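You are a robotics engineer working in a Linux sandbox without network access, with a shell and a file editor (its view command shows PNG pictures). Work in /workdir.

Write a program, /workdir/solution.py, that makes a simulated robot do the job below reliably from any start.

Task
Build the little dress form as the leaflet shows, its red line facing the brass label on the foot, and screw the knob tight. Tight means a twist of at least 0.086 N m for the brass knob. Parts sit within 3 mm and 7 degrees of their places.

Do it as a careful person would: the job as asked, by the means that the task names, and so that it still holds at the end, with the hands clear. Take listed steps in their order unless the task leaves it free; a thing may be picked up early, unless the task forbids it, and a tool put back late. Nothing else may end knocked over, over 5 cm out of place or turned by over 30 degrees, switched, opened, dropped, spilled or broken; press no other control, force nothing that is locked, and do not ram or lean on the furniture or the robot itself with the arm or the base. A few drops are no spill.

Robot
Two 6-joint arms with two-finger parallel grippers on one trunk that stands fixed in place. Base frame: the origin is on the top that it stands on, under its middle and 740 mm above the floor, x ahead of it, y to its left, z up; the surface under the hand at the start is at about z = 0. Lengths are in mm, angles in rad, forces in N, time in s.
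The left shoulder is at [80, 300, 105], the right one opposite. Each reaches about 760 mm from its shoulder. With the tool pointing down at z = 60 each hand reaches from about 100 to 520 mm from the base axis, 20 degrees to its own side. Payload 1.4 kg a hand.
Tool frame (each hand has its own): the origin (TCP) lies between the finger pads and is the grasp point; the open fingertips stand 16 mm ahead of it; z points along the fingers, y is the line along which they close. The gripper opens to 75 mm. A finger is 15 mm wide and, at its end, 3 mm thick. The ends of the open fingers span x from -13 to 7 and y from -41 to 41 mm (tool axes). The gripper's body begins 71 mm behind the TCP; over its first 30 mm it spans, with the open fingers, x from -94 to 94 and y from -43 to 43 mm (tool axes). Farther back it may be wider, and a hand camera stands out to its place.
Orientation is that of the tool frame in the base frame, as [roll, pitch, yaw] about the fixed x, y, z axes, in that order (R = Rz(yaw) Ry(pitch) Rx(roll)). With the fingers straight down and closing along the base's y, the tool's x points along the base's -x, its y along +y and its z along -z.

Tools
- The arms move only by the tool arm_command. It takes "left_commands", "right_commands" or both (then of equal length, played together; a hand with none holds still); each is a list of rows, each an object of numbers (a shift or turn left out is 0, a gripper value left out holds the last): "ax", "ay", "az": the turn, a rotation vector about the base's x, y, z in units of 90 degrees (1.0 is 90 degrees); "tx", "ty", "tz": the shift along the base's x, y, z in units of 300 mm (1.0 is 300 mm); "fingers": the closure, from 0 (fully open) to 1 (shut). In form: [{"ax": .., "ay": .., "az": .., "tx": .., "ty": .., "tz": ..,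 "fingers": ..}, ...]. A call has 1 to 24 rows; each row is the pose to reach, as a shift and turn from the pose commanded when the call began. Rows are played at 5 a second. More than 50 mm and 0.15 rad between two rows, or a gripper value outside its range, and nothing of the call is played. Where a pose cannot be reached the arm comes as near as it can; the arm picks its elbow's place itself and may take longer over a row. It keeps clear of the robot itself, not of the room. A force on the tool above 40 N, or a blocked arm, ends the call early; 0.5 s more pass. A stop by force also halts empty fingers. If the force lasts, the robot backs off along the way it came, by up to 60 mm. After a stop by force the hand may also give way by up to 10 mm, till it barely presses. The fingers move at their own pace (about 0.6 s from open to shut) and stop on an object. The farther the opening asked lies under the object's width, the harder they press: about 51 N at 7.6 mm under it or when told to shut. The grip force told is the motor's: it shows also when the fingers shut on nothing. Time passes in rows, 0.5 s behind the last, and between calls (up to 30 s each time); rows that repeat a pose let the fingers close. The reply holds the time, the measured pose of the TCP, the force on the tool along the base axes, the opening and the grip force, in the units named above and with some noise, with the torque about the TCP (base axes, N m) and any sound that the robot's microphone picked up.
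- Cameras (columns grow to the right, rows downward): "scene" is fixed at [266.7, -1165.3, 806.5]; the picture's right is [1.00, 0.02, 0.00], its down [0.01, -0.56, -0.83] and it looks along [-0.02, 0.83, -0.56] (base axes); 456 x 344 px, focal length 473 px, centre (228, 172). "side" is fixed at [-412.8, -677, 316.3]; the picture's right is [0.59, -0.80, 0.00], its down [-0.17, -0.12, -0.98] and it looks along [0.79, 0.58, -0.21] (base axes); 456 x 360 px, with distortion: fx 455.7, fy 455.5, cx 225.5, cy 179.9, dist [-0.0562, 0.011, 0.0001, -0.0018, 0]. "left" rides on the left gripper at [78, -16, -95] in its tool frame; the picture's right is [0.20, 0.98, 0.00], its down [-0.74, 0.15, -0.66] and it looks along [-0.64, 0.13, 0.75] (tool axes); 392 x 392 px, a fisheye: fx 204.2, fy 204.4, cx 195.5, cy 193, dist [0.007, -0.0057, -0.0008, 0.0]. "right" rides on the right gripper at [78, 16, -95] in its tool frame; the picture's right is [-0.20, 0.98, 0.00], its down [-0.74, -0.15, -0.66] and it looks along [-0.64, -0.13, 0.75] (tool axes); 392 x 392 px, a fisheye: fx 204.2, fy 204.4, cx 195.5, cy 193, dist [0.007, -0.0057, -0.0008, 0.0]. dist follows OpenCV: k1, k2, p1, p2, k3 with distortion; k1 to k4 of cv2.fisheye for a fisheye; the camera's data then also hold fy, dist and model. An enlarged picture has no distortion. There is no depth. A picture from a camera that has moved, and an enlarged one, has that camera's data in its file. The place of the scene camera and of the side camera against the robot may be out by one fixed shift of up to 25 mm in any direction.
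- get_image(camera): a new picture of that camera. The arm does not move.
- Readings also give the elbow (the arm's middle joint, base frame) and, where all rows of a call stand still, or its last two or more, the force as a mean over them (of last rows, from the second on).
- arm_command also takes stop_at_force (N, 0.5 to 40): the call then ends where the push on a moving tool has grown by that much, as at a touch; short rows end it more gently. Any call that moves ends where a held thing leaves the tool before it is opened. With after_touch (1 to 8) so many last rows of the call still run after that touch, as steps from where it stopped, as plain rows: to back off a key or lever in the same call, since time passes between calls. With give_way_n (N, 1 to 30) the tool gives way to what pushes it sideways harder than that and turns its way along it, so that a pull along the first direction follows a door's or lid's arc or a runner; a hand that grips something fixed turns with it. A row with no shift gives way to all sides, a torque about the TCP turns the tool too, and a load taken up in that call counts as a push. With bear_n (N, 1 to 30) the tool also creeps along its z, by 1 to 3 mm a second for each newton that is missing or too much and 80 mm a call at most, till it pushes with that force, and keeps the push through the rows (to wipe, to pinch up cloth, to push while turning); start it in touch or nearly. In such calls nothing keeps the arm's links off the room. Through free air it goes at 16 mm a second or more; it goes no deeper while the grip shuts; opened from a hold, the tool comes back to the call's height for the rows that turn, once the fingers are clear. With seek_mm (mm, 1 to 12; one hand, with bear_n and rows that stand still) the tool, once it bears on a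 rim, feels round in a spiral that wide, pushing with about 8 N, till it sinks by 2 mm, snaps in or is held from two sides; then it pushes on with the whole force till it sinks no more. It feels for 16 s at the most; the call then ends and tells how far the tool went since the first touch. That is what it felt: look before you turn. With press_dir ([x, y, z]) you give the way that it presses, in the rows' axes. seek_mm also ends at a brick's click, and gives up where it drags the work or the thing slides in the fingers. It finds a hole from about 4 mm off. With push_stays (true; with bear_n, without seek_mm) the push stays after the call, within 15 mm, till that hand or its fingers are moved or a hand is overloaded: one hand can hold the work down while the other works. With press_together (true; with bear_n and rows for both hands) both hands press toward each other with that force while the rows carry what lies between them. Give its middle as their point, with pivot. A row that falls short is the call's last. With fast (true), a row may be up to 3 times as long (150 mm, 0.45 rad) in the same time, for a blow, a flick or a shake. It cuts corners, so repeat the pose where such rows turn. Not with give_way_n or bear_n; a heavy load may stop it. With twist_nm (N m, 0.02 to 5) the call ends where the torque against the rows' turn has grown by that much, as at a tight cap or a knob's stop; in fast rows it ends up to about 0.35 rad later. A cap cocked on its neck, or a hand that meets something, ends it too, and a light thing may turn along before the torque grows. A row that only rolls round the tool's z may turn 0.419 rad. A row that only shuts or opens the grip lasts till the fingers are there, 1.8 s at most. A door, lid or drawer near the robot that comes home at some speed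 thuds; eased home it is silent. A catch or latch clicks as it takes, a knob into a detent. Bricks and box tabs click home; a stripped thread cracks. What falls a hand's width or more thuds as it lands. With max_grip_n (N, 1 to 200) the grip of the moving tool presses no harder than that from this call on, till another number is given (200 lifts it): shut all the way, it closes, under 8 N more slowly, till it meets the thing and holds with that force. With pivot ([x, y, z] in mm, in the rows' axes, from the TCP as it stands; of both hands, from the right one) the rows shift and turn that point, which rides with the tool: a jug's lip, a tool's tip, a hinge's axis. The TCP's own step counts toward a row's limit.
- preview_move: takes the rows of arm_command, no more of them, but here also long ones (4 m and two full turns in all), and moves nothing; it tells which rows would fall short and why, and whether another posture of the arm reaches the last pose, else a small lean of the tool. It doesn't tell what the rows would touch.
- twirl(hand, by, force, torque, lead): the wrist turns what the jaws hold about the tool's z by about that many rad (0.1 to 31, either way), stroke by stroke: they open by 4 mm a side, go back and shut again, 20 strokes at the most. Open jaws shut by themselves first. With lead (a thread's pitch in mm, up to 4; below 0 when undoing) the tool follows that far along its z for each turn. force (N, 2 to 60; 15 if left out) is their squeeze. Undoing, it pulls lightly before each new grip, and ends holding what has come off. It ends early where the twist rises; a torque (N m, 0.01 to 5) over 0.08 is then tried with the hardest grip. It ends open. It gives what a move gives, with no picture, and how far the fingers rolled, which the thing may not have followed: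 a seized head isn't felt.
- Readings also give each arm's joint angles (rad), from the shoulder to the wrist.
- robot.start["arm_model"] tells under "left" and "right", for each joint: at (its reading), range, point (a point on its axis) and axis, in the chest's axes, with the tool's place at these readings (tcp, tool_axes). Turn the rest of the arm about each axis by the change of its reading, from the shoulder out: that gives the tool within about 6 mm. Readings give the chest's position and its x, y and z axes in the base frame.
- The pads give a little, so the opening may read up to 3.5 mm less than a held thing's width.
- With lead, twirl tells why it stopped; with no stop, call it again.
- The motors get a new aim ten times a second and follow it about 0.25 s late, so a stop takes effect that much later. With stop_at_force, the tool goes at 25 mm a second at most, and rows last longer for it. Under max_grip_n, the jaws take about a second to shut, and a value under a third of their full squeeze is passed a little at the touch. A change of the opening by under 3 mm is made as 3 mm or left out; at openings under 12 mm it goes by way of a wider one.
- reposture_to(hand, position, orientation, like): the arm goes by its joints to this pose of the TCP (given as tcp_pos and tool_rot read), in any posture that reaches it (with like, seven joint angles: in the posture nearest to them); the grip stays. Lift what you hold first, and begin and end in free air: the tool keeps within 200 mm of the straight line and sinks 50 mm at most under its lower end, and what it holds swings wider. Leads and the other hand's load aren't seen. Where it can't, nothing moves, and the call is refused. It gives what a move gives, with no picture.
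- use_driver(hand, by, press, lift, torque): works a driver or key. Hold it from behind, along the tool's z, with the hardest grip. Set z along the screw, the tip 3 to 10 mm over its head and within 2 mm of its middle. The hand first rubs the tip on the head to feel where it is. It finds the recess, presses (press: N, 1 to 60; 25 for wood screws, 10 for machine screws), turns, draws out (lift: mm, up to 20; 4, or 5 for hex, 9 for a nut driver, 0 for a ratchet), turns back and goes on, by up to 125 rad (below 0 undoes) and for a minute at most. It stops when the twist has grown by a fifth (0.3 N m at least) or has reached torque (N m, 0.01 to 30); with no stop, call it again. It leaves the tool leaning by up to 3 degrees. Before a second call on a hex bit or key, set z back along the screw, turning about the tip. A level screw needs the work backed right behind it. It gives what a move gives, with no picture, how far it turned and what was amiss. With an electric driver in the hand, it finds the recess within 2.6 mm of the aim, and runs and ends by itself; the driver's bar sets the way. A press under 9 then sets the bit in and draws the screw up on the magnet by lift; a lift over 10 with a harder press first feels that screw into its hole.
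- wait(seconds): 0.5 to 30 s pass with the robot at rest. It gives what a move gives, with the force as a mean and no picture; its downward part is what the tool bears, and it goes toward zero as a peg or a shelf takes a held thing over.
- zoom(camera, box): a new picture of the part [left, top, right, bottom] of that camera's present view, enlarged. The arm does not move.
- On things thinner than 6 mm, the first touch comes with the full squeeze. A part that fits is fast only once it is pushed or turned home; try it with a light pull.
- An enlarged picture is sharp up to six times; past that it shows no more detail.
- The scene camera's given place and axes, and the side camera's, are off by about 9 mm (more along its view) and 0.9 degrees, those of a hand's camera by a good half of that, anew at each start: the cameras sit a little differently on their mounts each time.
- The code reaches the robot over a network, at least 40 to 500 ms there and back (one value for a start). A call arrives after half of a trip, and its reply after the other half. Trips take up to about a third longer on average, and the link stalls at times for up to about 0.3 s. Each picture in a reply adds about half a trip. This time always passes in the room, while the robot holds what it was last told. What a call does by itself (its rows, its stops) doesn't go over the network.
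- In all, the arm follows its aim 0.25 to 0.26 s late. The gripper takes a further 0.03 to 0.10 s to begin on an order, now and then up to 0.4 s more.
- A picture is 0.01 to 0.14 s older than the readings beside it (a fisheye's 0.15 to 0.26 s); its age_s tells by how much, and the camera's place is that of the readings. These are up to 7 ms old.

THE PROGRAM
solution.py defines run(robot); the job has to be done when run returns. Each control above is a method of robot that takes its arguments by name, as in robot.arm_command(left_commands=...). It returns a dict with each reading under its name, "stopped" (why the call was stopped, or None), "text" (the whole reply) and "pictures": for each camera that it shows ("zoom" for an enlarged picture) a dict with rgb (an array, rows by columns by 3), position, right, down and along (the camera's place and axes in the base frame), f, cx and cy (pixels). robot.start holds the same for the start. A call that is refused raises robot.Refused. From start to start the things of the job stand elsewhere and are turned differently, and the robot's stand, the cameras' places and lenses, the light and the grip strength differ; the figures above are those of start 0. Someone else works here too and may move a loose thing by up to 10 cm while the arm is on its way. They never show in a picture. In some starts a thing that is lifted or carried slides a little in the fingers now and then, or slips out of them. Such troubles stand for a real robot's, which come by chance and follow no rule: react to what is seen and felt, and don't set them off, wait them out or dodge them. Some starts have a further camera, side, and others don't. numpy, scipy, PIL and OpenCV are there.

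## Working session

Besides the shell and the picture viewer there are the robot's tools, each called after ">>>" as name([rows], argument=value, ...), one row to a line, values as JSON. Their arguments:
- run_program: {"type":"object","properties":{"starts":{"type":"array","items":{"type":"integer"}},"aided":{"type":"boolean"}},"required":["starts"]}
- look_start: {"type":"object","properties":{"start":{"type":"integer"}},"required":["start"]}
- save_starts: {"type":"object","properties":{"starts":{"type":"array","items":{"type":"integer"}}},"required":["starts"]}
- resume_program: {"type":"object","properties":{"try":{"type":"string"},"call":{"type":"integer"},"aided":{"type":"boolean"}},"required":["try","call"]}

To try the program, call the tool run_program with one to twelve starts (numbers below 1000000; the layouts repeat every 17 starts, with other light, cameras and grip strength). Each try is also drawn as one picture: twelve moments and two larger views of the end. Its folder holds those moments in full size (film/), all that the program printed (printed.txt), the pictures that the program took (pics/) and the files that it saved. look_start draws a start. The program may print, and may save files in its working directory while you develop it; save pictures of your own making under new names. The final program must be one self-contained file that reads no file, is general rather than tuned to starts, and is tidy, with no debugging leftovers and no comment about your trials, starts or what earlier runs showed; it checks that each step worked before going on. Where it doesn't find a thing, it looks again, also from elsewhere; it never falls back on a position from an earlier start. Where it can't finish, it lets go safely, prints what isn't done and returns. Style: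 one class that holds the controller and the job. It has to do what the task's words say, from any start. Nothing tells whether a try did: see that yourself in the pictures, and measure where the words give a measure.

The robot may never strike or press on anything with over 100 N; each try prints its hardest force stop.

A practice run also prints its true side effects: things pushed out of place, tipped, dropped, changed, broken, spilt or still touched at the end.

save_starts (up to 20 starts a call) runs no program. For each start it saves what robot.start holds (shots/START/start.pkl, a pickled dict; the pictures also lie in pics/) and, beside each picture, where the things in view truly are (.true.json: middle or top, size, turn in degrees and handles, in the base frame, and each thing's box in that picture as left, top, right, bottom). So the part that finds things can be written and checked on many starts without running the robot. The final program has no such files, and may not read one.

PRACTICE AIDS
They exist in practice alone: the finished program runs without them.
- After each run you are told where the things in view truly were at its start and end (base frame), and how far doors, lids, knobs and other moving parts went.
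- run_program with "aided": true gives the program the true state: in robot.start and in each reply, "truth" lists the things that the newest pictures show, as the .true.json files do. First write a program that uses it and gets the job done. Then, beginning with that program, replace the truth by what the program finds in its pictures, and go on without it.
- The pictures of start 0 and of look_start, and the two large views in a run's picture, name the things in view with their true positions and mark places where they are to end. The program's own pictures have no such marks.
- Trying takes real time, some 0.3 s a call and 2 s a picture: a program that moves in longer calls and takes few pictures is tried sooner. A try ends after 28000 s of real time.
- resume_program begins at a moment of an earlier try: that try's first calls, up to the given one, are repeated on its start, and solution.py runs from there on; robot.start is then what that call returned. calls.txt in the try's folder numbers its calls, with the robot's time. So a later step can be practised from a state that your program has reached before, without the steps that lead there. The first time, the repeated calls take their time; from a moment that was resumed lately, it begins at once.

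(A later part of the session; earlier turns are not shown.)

```bash
cd /workdir && cat src/e_*.py
```

```text
    # ------------------------------------------------------------ finding free ways

    @staticmethod
    def other(hand):
        return 'left' if hand == 'right' else 'right'

    def balls(self, hand, angles, gap=OPEN_GAP, loaded=True):
        """Where the balls of an arm, and of what it holds, truly are at these readings."""
        errors = self.arms[hand].errors
        load = [np.c_[carry(self.poses[name], balls[:, :3]), balls[:, 3]] for name, holder in self.holder.items()
                if holder == hand and loaded for balls in map(filling, self.shapes[name])]
        middles, radii = arm_balls(hand, angles + bent_by(errors, angles), gap, load)
        return carry(stand_of(hand, errors), middles), radii

    def clearance(self, hand, angles, gap=OPEN_GAP, near=None, moved=None, partner=None):
        """How far an arm stays from everything, for (n, 6) readings.

        `near` lists parts that the fingers are about to work on: they may then come close to those and
        to the table.  `moved` is a part to leave out, and `partner` the other arm's posture.
        """
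        other = self.other(hand)
        read, radii = arm_balls(hand, angles, gap)
        least = np.minimum(ball_gaps(read[:, 11:], radii[11:], BODY_BALLS[:, :3], BODY_BALLS[:, 3]),
                           ball_gaps(read[:, 16:], radii[16:], read[:, 2:6], radii[2:6]))
        middles, radii = self.balls(hand, angles, gap, near is None)
        middles, radii = middles[:, 4:], radii[4:]
        beside = self.balls(other, self.arms[other].angles if partner is None else partner)
        least = np.minimum(least, ball_gaps(middles, radii, *beside) - 8)
        allowed = np.zeros(len(radii))
        if near is not None:
            allowed[-2 * len(FINGER_BALLS):] = 12
        floor = 90 if self.missing() and self.tool(hand)[0][2, 3] > 140 else 0
        gaps = np.minimum(middles[..., 2] + allowed - floor, self.wall - middles[..., 1])
        for front, low, high in self.cards:
            ahead = np.maximum(0.94 * (front - middles[..., 0]) + 0.34 * middles[..., 2], middles[..., 2] - 275)
            aside = np.abs(middles[..., 1] - (low + high) / 2) - (high - low) / 2
            gaps = np.minimum(gaps, np.hypot(ahead.clip(0), aside.clip(0)))
        for name, frame in self.poses.items():
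            if name == moved or name in self.holder:
                continue
            close = ((middles - frame[:3, 3]) ** 2).sum(-1) < 170 ** 2
            local = carry(inverse(frame), middles[close])
            distance = np.min([distance_to(solid, local) for solid in self.shapes[name]], 0)
            if near is not None and name in near:
                distance += np.broadcast_to(allowed, close.shape)[close]
            elif near is None and name in self.built:
                distance -= 8  # the stack topples at a touch
            gaps[close] = np.minimum(gaps[close], distance)
        return np.minimum(least, (gaps - radii).min(-1))

    def route(self, hand, goal):
        """Joint angles that lead to the goal through free air, or None."""
        start, gap = self.arms[hand].goal, self.gap(hand)
        ends = self.clearance(hand, np.array([start, goal]), gap)

        def free(a, b):
            """Whether the straight ways from the postures a to b are free; near the ends they may be tight."""
            way = a[..., None, :] + np.linspace(0, 1, 22)[:, None] * (b - a)[..., None, :]
            needed = np.minimum(16, np.min([end - 1.5 + 25 * np.linalg.norm(way - angles, axis=-1)
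                                            for end, angles in zip(ends, (start, goal))], 0))
            return (self.clearance(hand, way.reshape(-1, 6), gap).reshape(needed.shape) > needed).all(-1)

        if free(start, goal):
            return [goal]
        for spread in (0.15, 0.3, 0.5, 0.8):
            share = self.random.choice([0, 0.2, 0.5, 0.8, 1], (90, 1))
            stops = start + share * (goal - start) + spread * (self.random.normal(size=(90, 6)) - [0, 0.7, 0.5, 0, 0, 0])
            stops = stops[room_in_joints(stops) > 0.03]
            stops = stops[self.clearance(hand, stops, gap) > 16]
            if not len(stops):
                continue
            first, last = stops[free(start, stops)], stops[free(stops, goal)]
            ways = sorted(([a, b, goal] for a in first for b in last),
                          key=lambda way: np.linalg.norm(np.diff([start] + way, axis=0), axis=1).sum())
            for way in ways[:25]:
                if free(way[0], way[1]):
                    return way
        return None

    def move(self, hand, goal, pace=40.0):
        way = self.route(hand, goal) if room_in_joints(goal) > 0.01 else None
        return way is not None and self.follow(hand, way, pace, rest=2)

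    def rise(self, hand, tool):
        """Moves to a pose, raised over all that stands on the table if the arm reaches that high."""
        return any(self.move(hand, self.angles_to(hand, at(z=max(0, height - tool[2, 3])) @ tool))
                   for height in (150, 115, 0))

    def travel(self, hand, goal):
        """Moves to these readings; a low tool goes up first if it has far to go."""
        tool = self.tool(hand)[0]
        if tool[2, 3] < 130 and np.linalg.norm((tool_at(hand, goal) - tool)[:2, 3]) > 70:
            self.rise(hand, tool)
        return self.move(hand, goal)

    def approach(self, hand, tool):
        """Travels to a pose from high above it, after a look whether anything has been moved."""
        if self.tool(hand)[0][2, 3] < 130:
            self.rise(hand, self.tool(hand)[0])
        return (self.rise(hand, tool) and self.review(hand, self.picture(hand))
                and self.move(hand, self.angles_to(hand, tool), 22))

    def glide(self, hand, tool, pace=15.0, **options):
        """Moves the tool straight to a pose nearby."""
        way = self.line_to(hand, tool)
        return room_in_joints(way).min() > 0.005 and self.follow(hand, way, pace, **options)

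    def park(self, hand):
        return np.abs(self.arms[hand].goal - PARKED).max() < 0.01 or self.travel(hand, PARKED)

    def settle(self, hand, tool, learn):
        """Comes down onto a pose with every joint arriving from one side, which makes friction repeatable."""
        goal, above = self.angles_to(hand, at(z=[0, 6]) @ tool)
        heading = np.where(np.abs(goal - above) > 0.001, np.sign(goal - above), self.arms[hand].heading)
        back = goal - heading * np.maximum(np.abs(goal - above), 0.009)
        return room_in_joints(goal) > 0.005 and self.follow(hand, [back, back, goal], 6, learn=learn)

    def rate(self, hand, tools, lifts, gaps, **options):
        """From 0 to 1: how well an arm can take these tool poses, each raised by each of the lifts."""
        angles = self.angles_to(hand, at(z=lifts) @ tools[..., None, :, :])
        score = ((room_in_joints(angles).min(-1) - 0.03) / 0.15).clip(0, 1)
        gaps = np.broadcast_to(gaps, score.shape)
        for gap in np.unique(gaps):
            for i in range(len(lifts)):
                able = np.argwhere((score > 0) & (gaps == gap))
                for first in range(0, len(able), 400):
                    some = tuple(able[first:first + 400].T)
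                    free = self.clearance(hand, angles[some][:, i], gap, partner=PARKED, **options)
                    score[some] = np.minimum(score[some], ((free - 1) / 10).clip(0, 1))
        return score * (1 - 0.05 * np.nan_to_num(np.abs(angles[..., 0, 4:] - JOINT_ZERO[4:]).sum(-1)))

    def take_view(self, hand, points, slopes, distances, prefer, partners=()):
        """Brings a hand's camera to where it has a free sight of all the points; false if there is no such place.

        It looks down and stands off within the limits `slopes` and `distances`.  `prefer` scores (n, 3) unit
        directions toward the camera, and `partners` are postures that the other arm is yet to take.
        """
        arm, other = self.arms[hand], self.other(hand)
        limits = np.array([(-np.pi, np.pi), np.radians(slopes), distances, (-2, 2), (-0.6, 0.6), (0, 0.35)])
        bearing, slope, distance, roll, aside, raised = self.random.uniform(*limits.T, (20000, 6)).T
        sights = at(*points.mean(0)) @ pointing(bearing, 90 * DEG - slope) @ at(z=-distance, yaw=roll)
        eyes = sights @ at(roll=aside, pitch=raised)
        tools = eyes @ at(*np.negative(CAMERA_MOUNT[hand][:3]))
        angles = self.angles_to(hand, tools)
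        score = (prefer(-sights[:, :3, 2]) - distance / 500 - 0.15 * np.abs(aside) - 0.05 * np.abs(roll)
                 - 0.04 * np.abs(np.nan_to_num(angles) - arm.goal).max(1))
        able = np.flatnonzero(room_in_joints(angles) > 0.06)
        shown = shows(arm.lens, project(arm.lens, carry(inverse(tools[able] @ pose(CAMERA_MOUNT[hand])), points)), 15)
        seen = carry(inverse(eyes[able]), points)
        able = able[(shown & (seen[..., 0] > -0.5 * seen[..., 2])).all(1)]  # the fingers hide what lies lower
        able = able[np.argsort(-score[able])]
        middles, radii = (part[:-2 * len(FINGER_BALLS)] for part in self.balls(other, self.arms[other].angles, loaded=False))
        for point in points:
            line = eyes[able, None, :3, 3] + np.linspace(0, 0.85, 12)[:, None] * (point - eyes[able, None, :3, 3])
            able = able[ball_gaps(line, np.linspace(0, 10, 12), middles, radii) > 0]
        for first in range(0, len(able), 150):
            some = able[first:first + 150]
            free = np.min([self.clearance(hand, angles[some], partner=partner) for partner in (None, *partners)], 0) > 22
            if free.any() and self.travel(hand, angles[some[free.argmax()]]):
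                return True
        return False

    # ------------------------------------------------------------ choosing grasps

    @staticmethod
    def grasps(name):
        """The ways to grip a part: the tool's poses in its frame, the widths, and how good they are."""
        z, y, width = GRIP[name]
        holds = [(z, y, width, yaw, 1) for yaw in ([0] if name in ROUND else [0, 180])]
        if name == 'shoulder':
            holds += [(55, 0, 5.5, yaw, 0.55) for yaw in range(0, 360, 30)]
        elif name not in ROUND:
            holds += [(HEIGHT[name] + 11.5, 0, 21.9 if yaw % 180 else 11.9, yaw, 0.7) for yaw in (0, 90, 180, 270)]
        tilts = np.arange(-135, 136, 3) if name == 'knob' else np.arange(-45, 70, 3 if name in ROUND else 6)
        z, y, width, yaw, worth, tilt = np.array([(*hold, tilt) for hold in holds for tilt in tilts], float).T
        worth *= np.select([tilt < -45, tilt > 85], [0.55, 0.7], 1) * (1 - 0.002 * np.abs(tilt - (70 if name == 'knob' else 33)))
        return Record(tools=at(y=y, z=z) @ pointing(yaw * DEG, tilt * DEG) @ at(z=-9), widths=width, worth=worth)

    @staticmethod
    def spins(name, frame):
        """The turns about its own axis that leave a part the same, and the jaws level."""
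        if name not in ROUND:
            return np.array([0, np.pi] if name == 'plate' else [0])
        if abs(frame[2, 2]) < 0.8:
            return np.arctan2(frame[2, 1], frame[2, 0]) + np.array([0, np.pi])
        return np.arange(0, 360, 15) * DEG

    def seat(self, name):
        """Where a part belongs, with the height of its peg's tip above that."""
        peg = PEG[name]
        height = sum(HEIGHT[n] for n in ORDER[ORDER.index(peg):ORDER.index(name)])
        return self.poses[peg] @ at(z=height), PEG_TIP[peg] - height

    def rate_grasps(self, hand, name, frames, tools, widths, on_stack=False):
        """For each of (n, 4, 4) places of a part and each grasp: the score and the best spin."""
        spins = self.spins(name, frames[0])
        lifts = [0, self.seat(name)[1] + ARRIVAL[-1]] if on_stack else [0, HOVER / 2, HOVER]
        score = self.rate(hand, frames[:, None, None] @ at(yaw=spins)[:, None] @ tools, lifts, opening(widths),
                          near=self.built[-2:] + [PEG[name]], moved=name)
        return score.max(1), spins[score.argmax(1)]

    def room_at(self, name, spots):
        """How far spots are from the other parts on the table."""
        return np.min([distance_to(self.shapes[n][0], carry(inverse(frame), np.atleast_2d(spots)))
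                       for n, frame in self.poses.items() if n != name and n not in self.holder], 0)

    def free_places(self, name):
        """Poses in which a part may be set down on the table as it rests now, the roomiest first."""
        spots = np.stack(np.meshgrid(np.arange(210, 451, 30), np.arange(-450, 451, 30), 15), -1).reshape(-1, 3)
        room = np.minimum(self.room_at(name, spots), 90 - np.hypot(spots[:, 0] - 330, spots[:, 1] / 3) / 10)
        chosen = []
        for i in np.argsort(-room):
            if room[i] > 58 and len(chosen) < 8 and all(np.linalg.norm(spots[i] - spot) > 85 for spot in chosen):
                chosen.append(spots[i])
        lying = tilt_of(self.rested[name] if name in self.holder else self.poses[name]) > 0.5
        yaws = np.arange(0, 360, 30) * DEG if lying or name not in ROUND else np.zeros(1)
        resting = at(z=GRIP[name][2] / 2, pitch=90 * DEG) if lying else np.eye(4)
        return np.array([at(*spot[:2], yaw=yaw) @ resting for spot in chosen for yaw in yaws])

    def plan(self, name):
        """The best next carry of a part: onto the stack, or to a place from where that is possible."""
        grasps, frame = self.grasps(name), self.poses[name]
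        take, give, plans = {}, {}, []

        def propose(score, hand, k, place, turn):
            spin = take[hand][1][0, k]
            plans.append(Record(score=score, hand=hand, grip=at(yaw=spin) @ grasps.tools[k], width=grasps.widths[k],
                                place=place if place is None else place @ at(yaw=turn - spin)))

        for hand in SIDES:
            take[hand] = self.rate_grasps(hand, name, frame[None], grasps.tools, grasps.widths)
            give[hand] = self.rate_grasps(hand, name, self.seat(name)[0][None], grasps.tools, grasps.widths, True)
            score = np.minimum(take[hand][0][0], give[hand][0][0]) * grasps.worth
            propose(score.max(), hand, score.argmax(), None, 0)
        places = self.free_places(name)
        direct = max(plan.score for plan in plans)
        if direct < 0.5 and len(places):
            def through(hand, ends):
                """The score of each place with the best grasp that also suits the other end of the way."""
                ks = np.flatnonzero(ends > 0)
                ks = ks[np.argsort(-ends[ks] * grasps.worth[ks])][:40]
                if not len(ks):
                    return np.zeros((3, len(places)))
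                score, turns = self.rate_grasps(hand, name, places, grasps.tools[ks], grasps.widths[ks])
                score = np.minimum(score, ends[ks]) * grasps.worth[ks]
                best = score.argmax(1)
                return score.max(1), ks[best], turns[range(len(places)), best]

            onward = np.max([through(hand, give[hand][0][0])[0] for hand in SIDES], 0)
            for hand in SIDES:
                first, ks, turns = through(hand, take[hand][0][0])
                score = 0.75 * np.minimum(first, onward) ** 0.8 * np.maximum(first, onward) ** 0.2 * (onward > 1.3 * direct)
                i = score.argmax()
                propose(score[i], hand, int(ks[i]), places[i], turns[i])
        best = max(plans, key=lambda plan: plan.score)
        return best if best.score > 0 else None
```

```bash
cd /workdir && cat src/f_*.py
```

```text
    # ------------------------------------------------------------ finding the parts

    def loose(self):
        """The parts that stand on the table by themselves."""
        return [name for name in ORDER if name not in self.built[1:] and name not in self.holder]

    def missing(self):
        return [name for name in self.loose() if name not in self.poses]

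    def past_robot(self, hand, points):
        """Which points in the base frame no link of the robot hides from a hand's camera."""
        eye, other = self.tool(hand, True)[0][:3, 3], self.other(hand)
        own = [part[:11] for part in self.balls(hand, self.arms[hand].angles)]
        middles, radii = (np.concatenate(group) for group in zip(
            own, self.balls(other, self.arms[other].angles, loaded=False), (BODY_BALLS[:, :3], BODY_BALLS[:, 3])))
        ray = points - eye
        along = (unit(ray) @ (middles - eye).T).clip(0, np.linalg.norm(ray, axis=1)[:, None])
        square = ((middles - eye) ** 2).sum(1) - 2 * along * (unit(ray) @ (middles - eye).T) + along ** 2
        return (square > radii ** 2).all(1)

    def open_table(self, hand, picture):
        """A mask of the pixels that look down at the table past the robot and the known parts."""
        camera = self.tool(hand, True)[0]
        pixels = np.stack(np.meshgrid(*[np.arange(0.5, size, 2) for size in picture.size]), -1)
        sight = rays(picture, pixels.reshape(-1, 2))
        drop = -sight @ camera[2, :3]
        free = (drop > 0.3) & shows(picture, pixels, 1).ravel()
        points = sight[free] * (camera[2, 3] / drop[free])[:, None]
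        free[free] = self.unblocked(points, self.blockers(hand)) & self.past_robot(hand, carry(camera, points))
        mask = cv2.resize(free.reshape(pixels.shape[:2]).astype(np.float32), picture.size.tolist())
        return cv2.erode(mask, np.ones((3, 3)))

    def candidates(self, hand, picture):
        """Spots where a missing part's paint shows amid the table's: (score, name, x, y), the best first."""
        camera, mask, found = self.tool(hand, True)[0], self.open_table(hand, picture), []
        near = np.hypot(np.linalg.norm(CELLS - camera[:2, 3], axis=-1), camera[2, 3]) < 500
        table = likeness(picture.colour, PAINT['table'], 5)
        for name in self.missing():
            paint, height, inner, outer = MARKS[name]
            layers = np.dstack([likeness(picture.colour, PAINT[paint]) * (1 - table) * mask, table * mask, mask])
            own, bare, seen = from_above(picture, camera, layers, height)
            own, bare, seen = ring_mean(own, 0, inner), ring_mean(bare, outer, outer + 12), ring_mean(seen, outer, outer + 12)
            bare /= seen + 0.01
            score = own * np.minimum(bare, 0.8) * (near & (own > 0.45) & (seen > 0.4))
            peaks = (score > 0) & (score == cv2.dilate(score, np.ones((15, 15))))
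            peaks &= bare > (0.6 if len(self.missing()) > 2 else 0.4)
            found += sorted(((score[i, j], name, *CELLS[i, j]) for i, j in np.argwhere(peaks)), reverse=True)[:3]
        return sorted(found, reverse=True)

    def fit_anew(self, name, spot, hand, picture):
        """The best fit of a part that rests on the table near a spot, and whether it tells the part's front."""
        blockers = self.blockers(hand)

        def trial(seed, turn):
            self.believe(name, seed, on_table(seed, 6, turn))
            frame, jacobian = self.in_view(name, hand)
            del self.poses[name]
            return Record(name=name, seed=seed, frame=frame, cov=jacobian @ self.cov @ jacobian.T)

        def judged(t, change):
            t.fit = self.match(name, t.frame, t.cov, picture, blockers, change)
            t.quality = t.fit.quality if t.fit and t.fit.share > 0.7 else 0
            t.front = t.quality and self.front_shown(name, t.frame @ pose(t.fit.change), picture, blockers)
            t.worth = t.quality + 0.3 * t.front
            return t

        trials = [trial(at(*spot) @ rest, 0.2) for rest in resting_poses(name)]
        found = sorted(((t, *self.search(name, t.frame, t.cov, picture, blockers, 400)) for t in trials), key=lambda f: -f[2])
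        best = max((judged(t, change) for t, change, _ in found[:3]), key=lambda t: t.worth)
        best.clear = best.front > 0.2 or name not in ['foot'] + KEYED[1:]
        if name in KEYED[1:] and best.quality > 0.5:
            flip = at(y=2 * self.shapes[name][0].middle[1], yaw=np.pi)
            change = step_of(inverse(flip) @ pose(best.fit.change) @ flip)
            rival, best = sorted([best, judged(trial(best.seed @ flip, 0.2), change)], key=lambda t: t.worth)
            best.clear = best.worth > rival.worth + 0.15 and best.front > -0.1
        return best

    def front_shown(self, name, frame, picture, blockers):
        """From -1 to 1: whether the red line, or the foot's label, lies where the part's pose has it."""
        def colours(solid, faces, across):
            points = carry(frame, solid.centres[faces, None] + np.outer(across, [1, 0, 0]))
            middles = points[:, len(across) // 2]
            facing = -(solid.normals[faces] @ frame[:3, :3].T * unit(middles)).sum(1)
            seen = (facing > 0.2) & shows(picture, project(picture, middles)) & self.unblocked(middles, blockers)
            return sample(picture.colour, project(picture, points))[seen]

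        if name == 'foot':
            return likeness(colours(self.shapes[name][2], [-1], np.arange(-20, 21, 5)), PAINT['label']).sum() / 4.5 - 1
        if name not in KEYED[1:]:
            return 0
        solid, votes = self.shapes[name][0], []
        line = np.flatnonzero((solid.paints == PAINT['red']) & (np.roll(solid.paints, 1) == PAINT['cream']))
        for faces in (line, line - 20):
            green = colours(solid, faces, np.arange(-7, 8))[..., 2]
            contrast = np.sort(green)[:, 7] - green[:, 4:11].min(1)
            votes.append(((contrast - 0.13) / 0.08).clip(-1, 1).sum() / 2)
        return np.clip(votes[0] - votes[1], -1, 1)

    def discover(self, hand, picture):
        """Looks closely at whatever may be a missing part, and takes it in if its shape and its front are clear."""
        spots = self.candidates(hand, picture)
        while spots:
            spot = np.array(spots[0][2:])
            here = [s for s in spots if np.hypot(*(s[2:] - spot)) < 32]
            spots = [s for s in spots if s not in here]
            here = [s for s in here if s[1] not in self.poses]
            if not here:
                continue
            box = np.meshgrid(*np.outer([1, 1], [-1, 1]) * (max(MARKS[s[1]][3] for s in here) + 5), [0, 45])
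            close = self.picture(hand, np.stack(box, -1).reshape(-1, 3) + [*spot, 0])
            best = max((self.fit_anew(s[1], s[2:], hand, close) for s in here), key=lambda trial: trial.quality)
            if best.quality > 0.7:
                self.hints[best.name] = np.r_[spot, 0]
            if best.quality > 0.8 and best.clear:
                self.believe(best.name, best.seed, on_table(best.seed, 100, 1))
                self.absorb(best.fit, self.in_view(best.name, hand)[1])
                for name in self.built[1:] if best.name == 'foot' else ():
                    self.expect_seated(name)

    def review(self, hand, picture):
        """Checks the loose parts in a wide picture and seeks the missing ones; true if none had moved."""
        eye, gone = self.tool(hand, True)[0][:3, 3], []
        distances = {name: np.linalg.norm(self.poses[name][:3, 3] - eye) for name in self.loose() if name in self.poses}
        for name in sorted(distances, key=lambda n: distances[n] / MARKS[n][3]):
            if (distances[name] < 500 and self.past_robot(hand, self.corners(name)).all()
                    and self.measure(name, hand, picture) is False):
                gone.append(name)
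        gone = [name for name in gone if self.look_at(hand, [name], self.corners(name, 12))[0] is False]
        gone = [name for name in gone if name != 'foot' or len(self.built) < 4]
        for name in gone:
            self.lose(name)
        if self.missing():
            self.discover(hand, picture)
        return not gone

    def survey(self):
        """Looks over the whole table, which also calibrates the arms and shows where the cards stand."""
        views = []
        for hand, arm in self.arms.items():
            self.regain(hand)
            data = self.robot.get_image(camera=hand)['pictures'][hand]
            arm.table = np.median(log_colour(data['rgb'])[20:150, 60:330].reshape(-1, 3), 0)
            arm.lens = as_picture(data, arm.table)
            self.glide(hand, at(x=-40, z=55) @ self.tool(hand)[0] @ at(pitch=-0.2))
        for hand, side in SIDES.items():
            for x, y, yaw, tilt in SURVEY:
                if self.travel(hand, angles_for(hand, at(x, y * side, 180) @ pointing(yaw * side * DEG, tilt * DEG))):
                    picture = self.picture(hand)
                    self.review(hand, picture)
                    views.append((hand, self.arms[hand].angles, picture, self.open_table(hand, picture)))
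            self.park(hand)
        self.map_table(views)

    def map_table(self, views):
        """Finds the cards and the side wall: they hide the table's top in all the wide pictures."""
        layers = 0
        for hand, angles, picture, mask in views:
            camera = true_tool(hand, angles, self.arms[hand].errors) @ true_mount(hand, self.arms[hand].errors)
            layers += from_above(picture, camera, np.dstack([likeness(picture.colour, PAINT['table']) * mask, mask]), 0)
        hidden, xs, ys = layers[0] < 0.42 * layers[1], CELLS[:, 0, 0], CELLS[0, :, 1]
        beside = hidden[(xs > 60) & (xs < 420)].mean(0) > 0.7
        self.wall = ys[beside & (ys > 450)].min(initial=ys[-1])
        deep = cv2.erode(np.uint8(hidden), np.ones((150 // CELL, 1)), anchor=(0, 0)) > 0
        fronts = np.where(deep & ~beside & (xs[:, None] > 380), xs[:, None], 999).min(0)
        self.cards = []
        for first, last in runs_of(fronts < 680):
            if last - first > 60 // CELL:
                pieces = np.array_split(np.arange(first, last), (last - first) * CELL // 100 + 1)
                self.cards += [(fronts[piece].min() - 5, ys[piece[0]] - 3, ys[piece[-1]] + 3) for piece in pieces]

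    def find_missing(self):
        """Seeks each missing part near where it was last seen, then all over the table, from ever other sides."""
        for attempt in range(60):
            if not self.missing():
                return
            name = self.missing()[0]
            fell_on_stack = name == ORDER[len(self.built)] and attempt % 6 == 1
            hint = self.hints.get(name)
            if hint is None or attempt % 12 > 5:
                hint = self.random.uniform([100, -520, 0], [560, 520, 0])
            if fell_on_stack:
                points, limits = (self.seat(name)[0] @ at(z=[-20, 50]))[:, :3, 3], [(5, 40), (160, 320)]
            else:
                points, limits = hint[None] * [1, 1, 0], [(42, 66), (240, 360)]
            side = unit(self.random.normal(size=3) * [1, 1, 0])
            for hand in sorted(SIDES, key=lambda h: -SIDES[h] * points[0, 1] + self.random.normal() * 100):
                self.park(self.other(hand))
                if self.take_view(hand, points, *limits, lambda toward: toward @ side):
                    if fell_on_stack:
                        self.seek_on_stack(name, [hand])
                    self.review(hand, self.picture(hand))
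                    break
        require(not self.missing(), 'not found: ' + ', '.join(self.missing()))
```

```bash
cd /workdir && cat src/g_*.py src/h_*.py src/z_*.py
```

```text
    # ------------------------------------------------------------ handling parts

    def hold(self, name, hand):
        """Notes that a part now rides with a tool."""
        (tool, of_tool), (part, of_part) = self.tool(hand), self.part(name)
        frame = inverse(tool) @ part
        self.believe(name, frame, IN_JAWS, of_part - adjoint(inverse(frame)) @ of_tool)
        self.holder[name], self.rested[name] = hand, part

    def let_go(self, name):
        frame, jacobian = self.part(name)
        self.believe(name, frame, np.zeros(6), jacobian)
        hand = self.holder.pop(name)
        self.set_jaws(hand, opening(self.gap(hand)))

    def lose(self, name):
        """Forgets where a part is, but for a hint where to look first."""
        self.hints[name] = self.part(name)[0][:3, 3]
        if name in self.holder:
            self.set_jaws(self.holder.pop(name), OPEN_GAP)
        for lost in self.built if name == 'foot' else [name]:
            del self.poses[lost]

    def lift(self, hand, height):
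        return any(self.glide(hand, at(z=share * height) @ self.tool(hand)[0], 5, learn=0) for share in (1, 0.6, 0.3))

    def back_off(self, hand):
        tool = self.tool(hand)[0]
        return any(self.glide(hand, at(z=lift) @ tool @ at(z=-35), learn=0) for lift in (30, 12, 0))

    def reach_for(self, hand, tool):
        return any(self.travel(hand, self.angles_to(hand, at(z=lift) @ tool @ at(z=-35))) for lift in (30, 12, 0))

    def still_held(self, name):
        """Measures how a part sits in the jaws now; it is given up as lost if they are empty."""
        hand = self.holder[name]
        if self.gap(hand) < 2 or self.reading[hand + '_finger_force'] < 0.5:
            self.lose(name)
            return False
        for scale in (0.6, 5):
            self.doubt(name, scale * IN_JAWS)
            if self.look_at(hand, [name], self.corners(name, 3 * scale + 6))[0]:
                break
        return True

    def bring(self, name, frame):
        """Carries a held part to a pose in free air, going on if it has only slid in the jaws."""
        hand = self.holder[name]
        for _ in range(3):
            around = {n: f[:2, 3] for n, f in self.poses.items() if n != name}
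            arrived = self.approach(hand, frame @ inverse(self.poses[name]))
            if not self.still_held(name) or any(n not in self.poses or np.hypot(*(self.poses[n][:2, 3] - xy)) > 15
                                                for n, xy in around.items()):
                return False
            if arrived:
                return True
        return False

    def confirm(self, hand, name):
        """Measures a loose part closely; it is given up as lost if it is not near where it was."""
        for shift in (0.5, 5):
            self.doubt(name, on_table(self.poses[name], shift, shift / 50))
            if self.look_at(hand, [name], self.corners(name, 5 + shift))[0]:
                return True
        self.lose(name)
        return False

    def close_on(self, hand, width):
        self.set_jaws(hand, 0, 30)
        return -9 < self.gap(hand) - width < 3

    def close_on_felt(self, hand):
        """Seeks the opening at which the ring is held, but not squashed so that its bore would bind."""
        gap = FELT_GAP
        for _ in range(12):
            self.set_jaws(hand, gap, 30)
            excess = self.reading[hand + '_finger_force'] - 1.55
            if abs(excess) < 0.6:
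                return True
            gap += np.clip(excess / 4, -0.4, 0.4)
            self.set_jaws(hand, FELT_GAP + 10)
        return False

    def pick(self, name, plan):
        hand = plan.hand

        def grip(height):
            return at(z=height) @ self.poses[name] @ plan.grip

        self.park(self.other(hand))
        self.set_jaws(hand, opening(plan.width))
        if not (self.approach(hand, grip(HOVER)) and self.confirm(hand, name)):
            return False
        if not (self.glide(hand, grip(HOVER - 10)) and self.glide(hand, grip(7), rest=2)
                and self.confirm(hand, name) and self.glide(hand, grip(0), 4)):
            self.back_off(hand)
            return False
        if not (self.close_on_felt(hand) if name == 'ring' else self.close_on(hand, plan.width)):
            self.set_jaws(hand, opening(plan.width))
            self.doubt(name, [3, 3, 0, 0, 0, 0.1])
            self.back_off(hand)
            return False
        self.hold(name, hand)
        self.glide(hand, at(z=HOVER) @ self.tool(hand)[0])
        return self.still_held(name)

    def set_down(self, name, place):
        hand = self.holder[name]
        if not (self.bring(name, at(z=HOVER) @ place) and self.glide(hand, at(z=8) @ place @ inverse(self.poses[name]), 10)):
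            return False
        for _ in range(4):
            if self.press(hand, DOWN, 4, 2) < 8:
                break
        self.let_go(name)
        self.believe(name, place, on_table(place, 2, 0.04))
        self.back_off(hand)
        self.regain(hand)
        return True

    def put_aside(self, name):
        """Sets a held part down where it came from, or else in a free place that the hand reaches."""
        hand, home = self.holder[name], self.rested[name]
        places = list(self.free_places(name))
        places = np.array([home] + places if home[2, 3] < 20 and self.room_at(name, home[:3, 3]) > 30 else places)
        places = (places[:, None] @ at(yaw=np.arange(0, 360 if name in ROUND else 1, 15) * DEG)).reshape(-1, 4, 4)
        scores = self.rate(hand, places @ inverse(self.poses[name]), [0, HOVER], opening(self.gap(hand)), near=[])
        require(scores.max() > 0, f'there is no place to set the {name} down')
        return self.set_down(name, places[np.argmax(np.minimum(scores, 0.4))])

    # ------------------------------------------------------------ building

    def watch_from_aside(self, hand, target, postures=()):
        """Brings the other hand's camera to see a point at right angles to this hand's; returns the hands that see it."""
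        across = unit(np.cross(self.tool(hand, True)[0][:3, 3] - target, [0, 0, 1]))
        found = self.take_view(self.other(hand), target + np.array([[0, 0, -25], [0, 0, 20]]), (-25, 60), (125, 420),
                               lambda toward: 1.5 * np.abs(toward @ across) + toward[:, 2].clip(max=0.1), postures)
        return [hand, self.other(hand)] if found else [hand]

    def watch(self, name, hands):
        """Measures a held part against the one whose peg takes it; true if a camera saw both."""
        peg = PEG[name]
        tip = self.poses[peg] @ at(z=PEG_TIP[peg])
        around = carry(tip, np.array([[0, 0, -50.0]])) if peg in ('foot', 'shoulder') else self.corners(peg)
        pictures = {hand: self.picture(hand, np.vstack([self.corners(name), around])) for hand in hands}
        for shape in (peg, 'stud' if peg == 'shoulder' else peg):
            self.doubt(name, 0.05 * IN_JAWS)
            self.doubt(peg, ON_STACK * {'foot': 0.01, 'stud': 0.2}.get(shape, 0.05))
            seen = [[self.measure(name, hand, picture), self.measure(peg, hand, picture, shape=shape)]
                    for hand, picture in pictures.items()]
        return any(map(all, seen))

    def align(self, name, turn, hands):
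        """Steers a held part until it hangs just over its peg; every approach scatters, so it may take many."""
        def goal(height):
            seat, tip = self.seat(name)
            return seat @ at(z=tip + height, yaw=turn)

        def misplaced(height):
            miss = step_of(inverse(goal(height)) @ self.part(name)[0])
            off = np.hypot(*miss[:2]) + 4 * np.hypot(*miss[3:5]) + (name not in ROUND) * 8 * abs(miss[5])
            return max(off, abs(miss[2]) / 4)

        for attempt in range(40):
            allowed = 0.5 + 0.015 * attempt
            if attempt and misplaced(7.5) < allowed + 0.2:
                self.press(hands[0], unit((goal(1) - self.part(name)[0])[:3, 3]), 2, 2)
            if attempt % 8 == 0 or misplaced(2.5) < allowed:
                if not self.watch(name, hands):
                    self.doubt(PEG[name], ON_STACK)
                    if not (self.still_held(name) and self.watch(name, hands)):
                        return False
                if attempt and misplaced(2.5) < allowed + 0.1:
                    return True
            if not self.settle(hands[0], goal(7.5) @ inverse(self.poses[name]), max(0.3, 1 / (attempt + 1))):
                return False
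        return False

    def lower(self, name, turn):
        """Slides an aligned part down its peg, twisting it a little if it catches; false if it does not go on."""
        hand = self.holder[name]
        seat, tip = self.seat(name)

        def height():
            return (inverse(seat) @ self.part(name)[0])[2, 3]

        def aside():
            return np.hypot(*(inverse(seat) @ self.part(name)[0])[:2, 3])

        def onward(rows, force):
            return self.press(hand, unit((seat @ at(z=height() - 25) - self.part(name)[0])[:3, 3]), rows, force)

        onward(3, 2)
        for twist in [0] if name in ROUND else [0, 2.5, -2.5, 4, -4]:
            if height() > tip - ENTERED and aside() < 2.5:
                self.glide(hand, seat @ at(z=tip - 4.5, yaw=turn + twist * DEG) @ inverse(self.poses[name]), 3, learn=0)
                if tip - ENTERED < height() < tip - 2.3:
                    onward(2, 2)
        if height() > tip - ENTERED or aside() > 3.5:
            return False
        while height() > 1 and aside() < 4.5 and onward(int(np.clip(height() / 3.2 + 1, 2, 6)), 3) > 1:
            pass
        return aside() < 4.5 or height() < tip - 7

    def expect_seated(self, name):
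        seat, (peg, of_peg) = self.seat(name)[0], self.part(PEG[name])
        self.believe(name, seat, [0.5, 0.5, 2.5, 0.03, 0.03, 0.03], adjoint(inverse(seat) @ peg) @ of_peg)

    def seek_on_stack(self, name, hands):
        """Measures a part that may lie on the stack; it counts as missing if it is not seen there."""
        self.expect_seated(name)
        for spread in (0, 1):
            self.doubt(name, spread * np.array([3, 3, 12, 0.12, 0.12, 0.1]))
            pictures = {hand: self.picture(hand, self.corners(name, 12 + 20 * spread)) for hand in hands}
            for hand, picture in pictures.items():
                self.measure(PEG[name], hand, picture)
            if any([self.measure(name, hand, picture, 0.65) for hand, picture in pictures.items()]):
                return
        del self.poses[name]

    def seated(self, name):
        """Whether a part lies properly on the one below it; the knob at first rests on the end of its thread."""
        miss = step_of(inverse(self.seat(name)[0]) @ self.poses[name])
        return np.hypot(*miss[:2]) < 2 and -1.5 < miss[2] < (7.5 if name == 'knob' else 1.5) and np.hypot(*miss[3:5]) < 0.05

    def put_on(self, name):
        """Carries a held part to the stack and sets it on its peg."""
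        hand = self.holder[name]
        seat, tip = self.seat(name)
        turns = self.spins(name, seat)
        tools = seat @ at(yaw=turns) @ inverse(self.poses[name])
        scores = self.rate(hand, tools, [0, tip + ARRIVAL[-1]], opening(self.gap(hand)), near=self.built[-2:] + [PEG[name]])
        turn = turns[scores.argmax()]
        stops = seat @ at(z=tip + ARRIVAL, yaw=turn)
        room = room_in_joints(self.angles_to(hand, stops @ inverse(self.poses[name])))
        if not self.bring(name, stops[np.argmax(room.clip(max=0.05))]):
            return
        hands = self.watch_from_aside(hand, (seat @ at(z=tip))[:3, 3])
        for _ in range(6):
            if not self.align(name, turn, hands):
                break
            if self.lower(name, turn):
                self.hints[name] = seat[:3, 3]
                self.let_go(name)
                self.back_off(hand)
                self.regain(hand)
                return self.seek_on_stack(name, hands)
            self.lift(hand, 12)
            self.regain(hand)
            self.doubt(name, 0.5 * IN_JAWS)
            self.doubt(PEG[name], ON_STACK * (PEG[name] != 'foot'))
        self.lift(hand, 25)

    # ------------------------------------------------------------ screwing the knob

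    def longest_stroke(self):
        """The hand, and its tool's poses against the upright knob, for the longest clockwise swing round it."""
        strokes = []
        for hand in SIDES:
            for tilt in (80, 70, 90):
                tools = at(z=GRIP['knob'][0]) @ pointing(np.arange(180, -180, -5) * DEG, tilt * DEG) @ at(z=-9)
                able = self.rate(hand, at(*self.poses['knob'][:3, 3]) @ tools, [-5, 5], KNOB_GAP,
                                 near=['shoulder', 'neck', 'disc'], moved='knob') > 0.5
                strokes += [(hand, tools[first:last]) for first, last in runs_of(able)]
        hand, tools = max(strokes, key=lambda stroke: len(stroke[1]), default=(None, ()))
        require(len(tools) > 11, 'neither hand can turn the knob')
        spare = max(2, (len(tools) - 19) // 2)
        return hand, tools[spare:-spare]

    def knob_gap(self, hands):
        """Measures the top of the stack; returns the gap under the knob."""
        for spread in (0.5, 2, 5):
            for name in ORDER[-4:]:
                self.doubt(name, [spread, spread, spread / (1 if name == 'knob' else 10), 0.004, 0.004, 0.03])
            points = np.vstack([self.corners('knob'), self.corners('neck')])
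            if any([all(self.look_at(hand, ['disc', 'neck', 'knob'], points)) for hand in hands]):
                return (inverse(self.poses['disc']) @ self.poses['knob'])[2, 3] - HEIGHT['disc']
        raise Unfinished('the knob is not seen on its stud')

    def swing(self, hand, tools, pace=30, **options):
        """Moves a tool through poses that are given against the knob."""
        return self.follow(hand, list(self.angles_to(hand, at(*self.poses['knob'][:3, 3]) @ tools)), pace, **options)

    def go_to_knob(self, hand, tool):
        self.set_jaws(hand, KNOB_GAP)
        self.park(self.other(hand))
        require(self.reach_for(hand, at(*self.poses['knob'][:3, 3]) @ tool), 'there is no way to the knob')
        self.knob_gap([hand])
        self.glide(hand, at(*self.poses['knob'][:3, 3]) @ tool)

    def screw(self, hand, tools):
        """Turns the knob stroke by stroke, until it is down on the disc and has twice resisted the twist."""
        knob, middle = at(*self.poses['knob'][:3, 3]), len(tools) // 2
        self.go_to_knob(hand, tools[middle])
        hands = self.watch_from_aside(hand, knob[:3, 3], self.angles_to(hand, knob @ tools[::3]))
        lead = at(z=np.linspace(0, -0.3, len(tools)))
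        reached, resisted = middle, 0
        for _ in range(900 // len(tools)):
            self.swing(hand, tools[reached::-1], 45)
            gap = self.knob_gap(hands)
            self.swing(hand, tools[:1], 4)
            self.set_jaws(hand, 0, 30)
            if self.swing(hand, lead @ tools, learn=0, twist_nm=TWIST) and self.reading[hand + '_wrist_torque'][2] < 0.18:
                reached, resisted = len(tools) - 1, 0
            else:
                turned = np.abs(self.angles_to(hand, knob @ tools) - self.arms[hand].angles).sum(1).argmin()
                reached, resisted = max(0, turned - 3), resisted + (gap < 1)
                self.swing(hand, tools[reached:turned + 1][::-1], learn=0)
            self.set_jaws(hand, KNOB_GAP)
            if resisted == 2:
                return self.swing(hand, tools[np.linspace(reached, middle, 5).astype(int)])
        raise Unfinished('the knob does not get tight')

    def twists(self, hands):
        """Measures the whole stack from aside; returns by how much each keyed part is turned against the foot."""
        foot = self.poses['foot']

        def shows_turns(toward):
            x, y = unit(toward[:, :2] @ foot[:2, :2]).T
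            return np.abs(x * y) * 2 + (y < -0.4) - np.abs(toward[:, 2] - 0.35)

        for hand in hands:
            if self.take_view(hand, (foot @ at(z=[10, 120, 230]))[:, :3, 3], (5, 50), (220, 420), shows_turns):
                self.doubt('foot', on_table(foot, 1, 0.04))
                for name in KEYED:
                    self.doubt(name, [0.6, 0.6, 0.05, 0.002, 0.002, 0.1])
                if all([all(self.look_at(hand, names)) for names in (['foot'], KEYED[:3], KEYED[3:5], KEYED[5:])]):
                    turns = np.array([yaw_of(inverse(self.poses['foot']) @ self.poses[name]) for name in KEYED])
                    return wrapped(2 * turns) / 2
            self.park(hand)
        raise Unfinished('the stack cannot be seen for the last check')

    def straighten(self, hand, tool):
        """Screwing twists the stack by the play of its tenons; rocking the knob less and less takes that out."""
        for _ in range(6):
            self.back_off(hand)
            self.park(hand)
            turns = self.twists([self.other(hand), hand] * 3)
            if np.abs(turns).max() < 4 * DEG:
                return
            self.go_to_knob(hand, tool)
            self.knob_gap([hand])
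            self.swing(hand, tool[None], 4)
            self.set_jaws(hand, 0, 10)
            stops = np.array([turns[-1], 13 * DEG, -9 * DEG, 4.5 * DEG, 0]) - turns[-1]
            for first, last in zip(stops, stops[1:]):
                self.swing(hand, at(yaw=np.linspace(first, last, 8)[1:]) @ tool, learn=0)
            self.set_jaws(hand, KNOB_GAP)
            self.swing(hand, at(yaw=np.linspace(stops[-1], 0, 5)) @ tool)
        raise Unfinished('the sections are not in line')

    # ------------------------------------------------------------ the job

    def add(self, name):
        """Takes a part from the table and sets it on the stack; after a failed step it starts anew."""
        for _ in range(16):
            self.find_missing()
            if name in self.holder:
                self.put_aside(name)
            elif self.seated(name):
                return self.built.append(name)
            else:
                plan = self.plan(name)
                require(plan, f'neither hand can bring the {name} to the stack')
                if not self.pick(name, plan):
                    continue
                if plan.place is None:
                    self.put_on(name)
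                else:
                    self.set_down(name, plan.place)
        raise Unfinished(f'the {name} does not go on')

    def build(self):
        if not self.poses:
            self.survey()
        for name in ORDER[len(self.built):]:
            self.add(name)
        hand, tools = self.longest_stroke()
        self.screw(hand, tools)
        self.straighten(hand, tools[len(tools) // 2])

    def withdraw(self):
        """Sets down whatever is still held, and takes both hands out of the way."""
        for name in list(self.holder):
            self.put_aside(name)
        for hand in SIDES:
            if hand not in self.holder.values():
                self.set_jaws(hand, opening(self.gap(hand)))
                if self.clearance(hand, self.arms[hand].angles[None], self.gap(hand))[0] < 20:
                    self.back_off(hand)
                self.park(hand)


def run(robot):
    job = DressForm(robot)
    for step in (job.build, job.withdraw):
        try:
            step()
        except (Unfinished, robot.Refused) as trouble:
            left = [name for name in ORDER if name not in job.built]
            print(f'Not done: {trouble}.', f'Not on the stack: {", ".join(left)}.' if left else '')
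```

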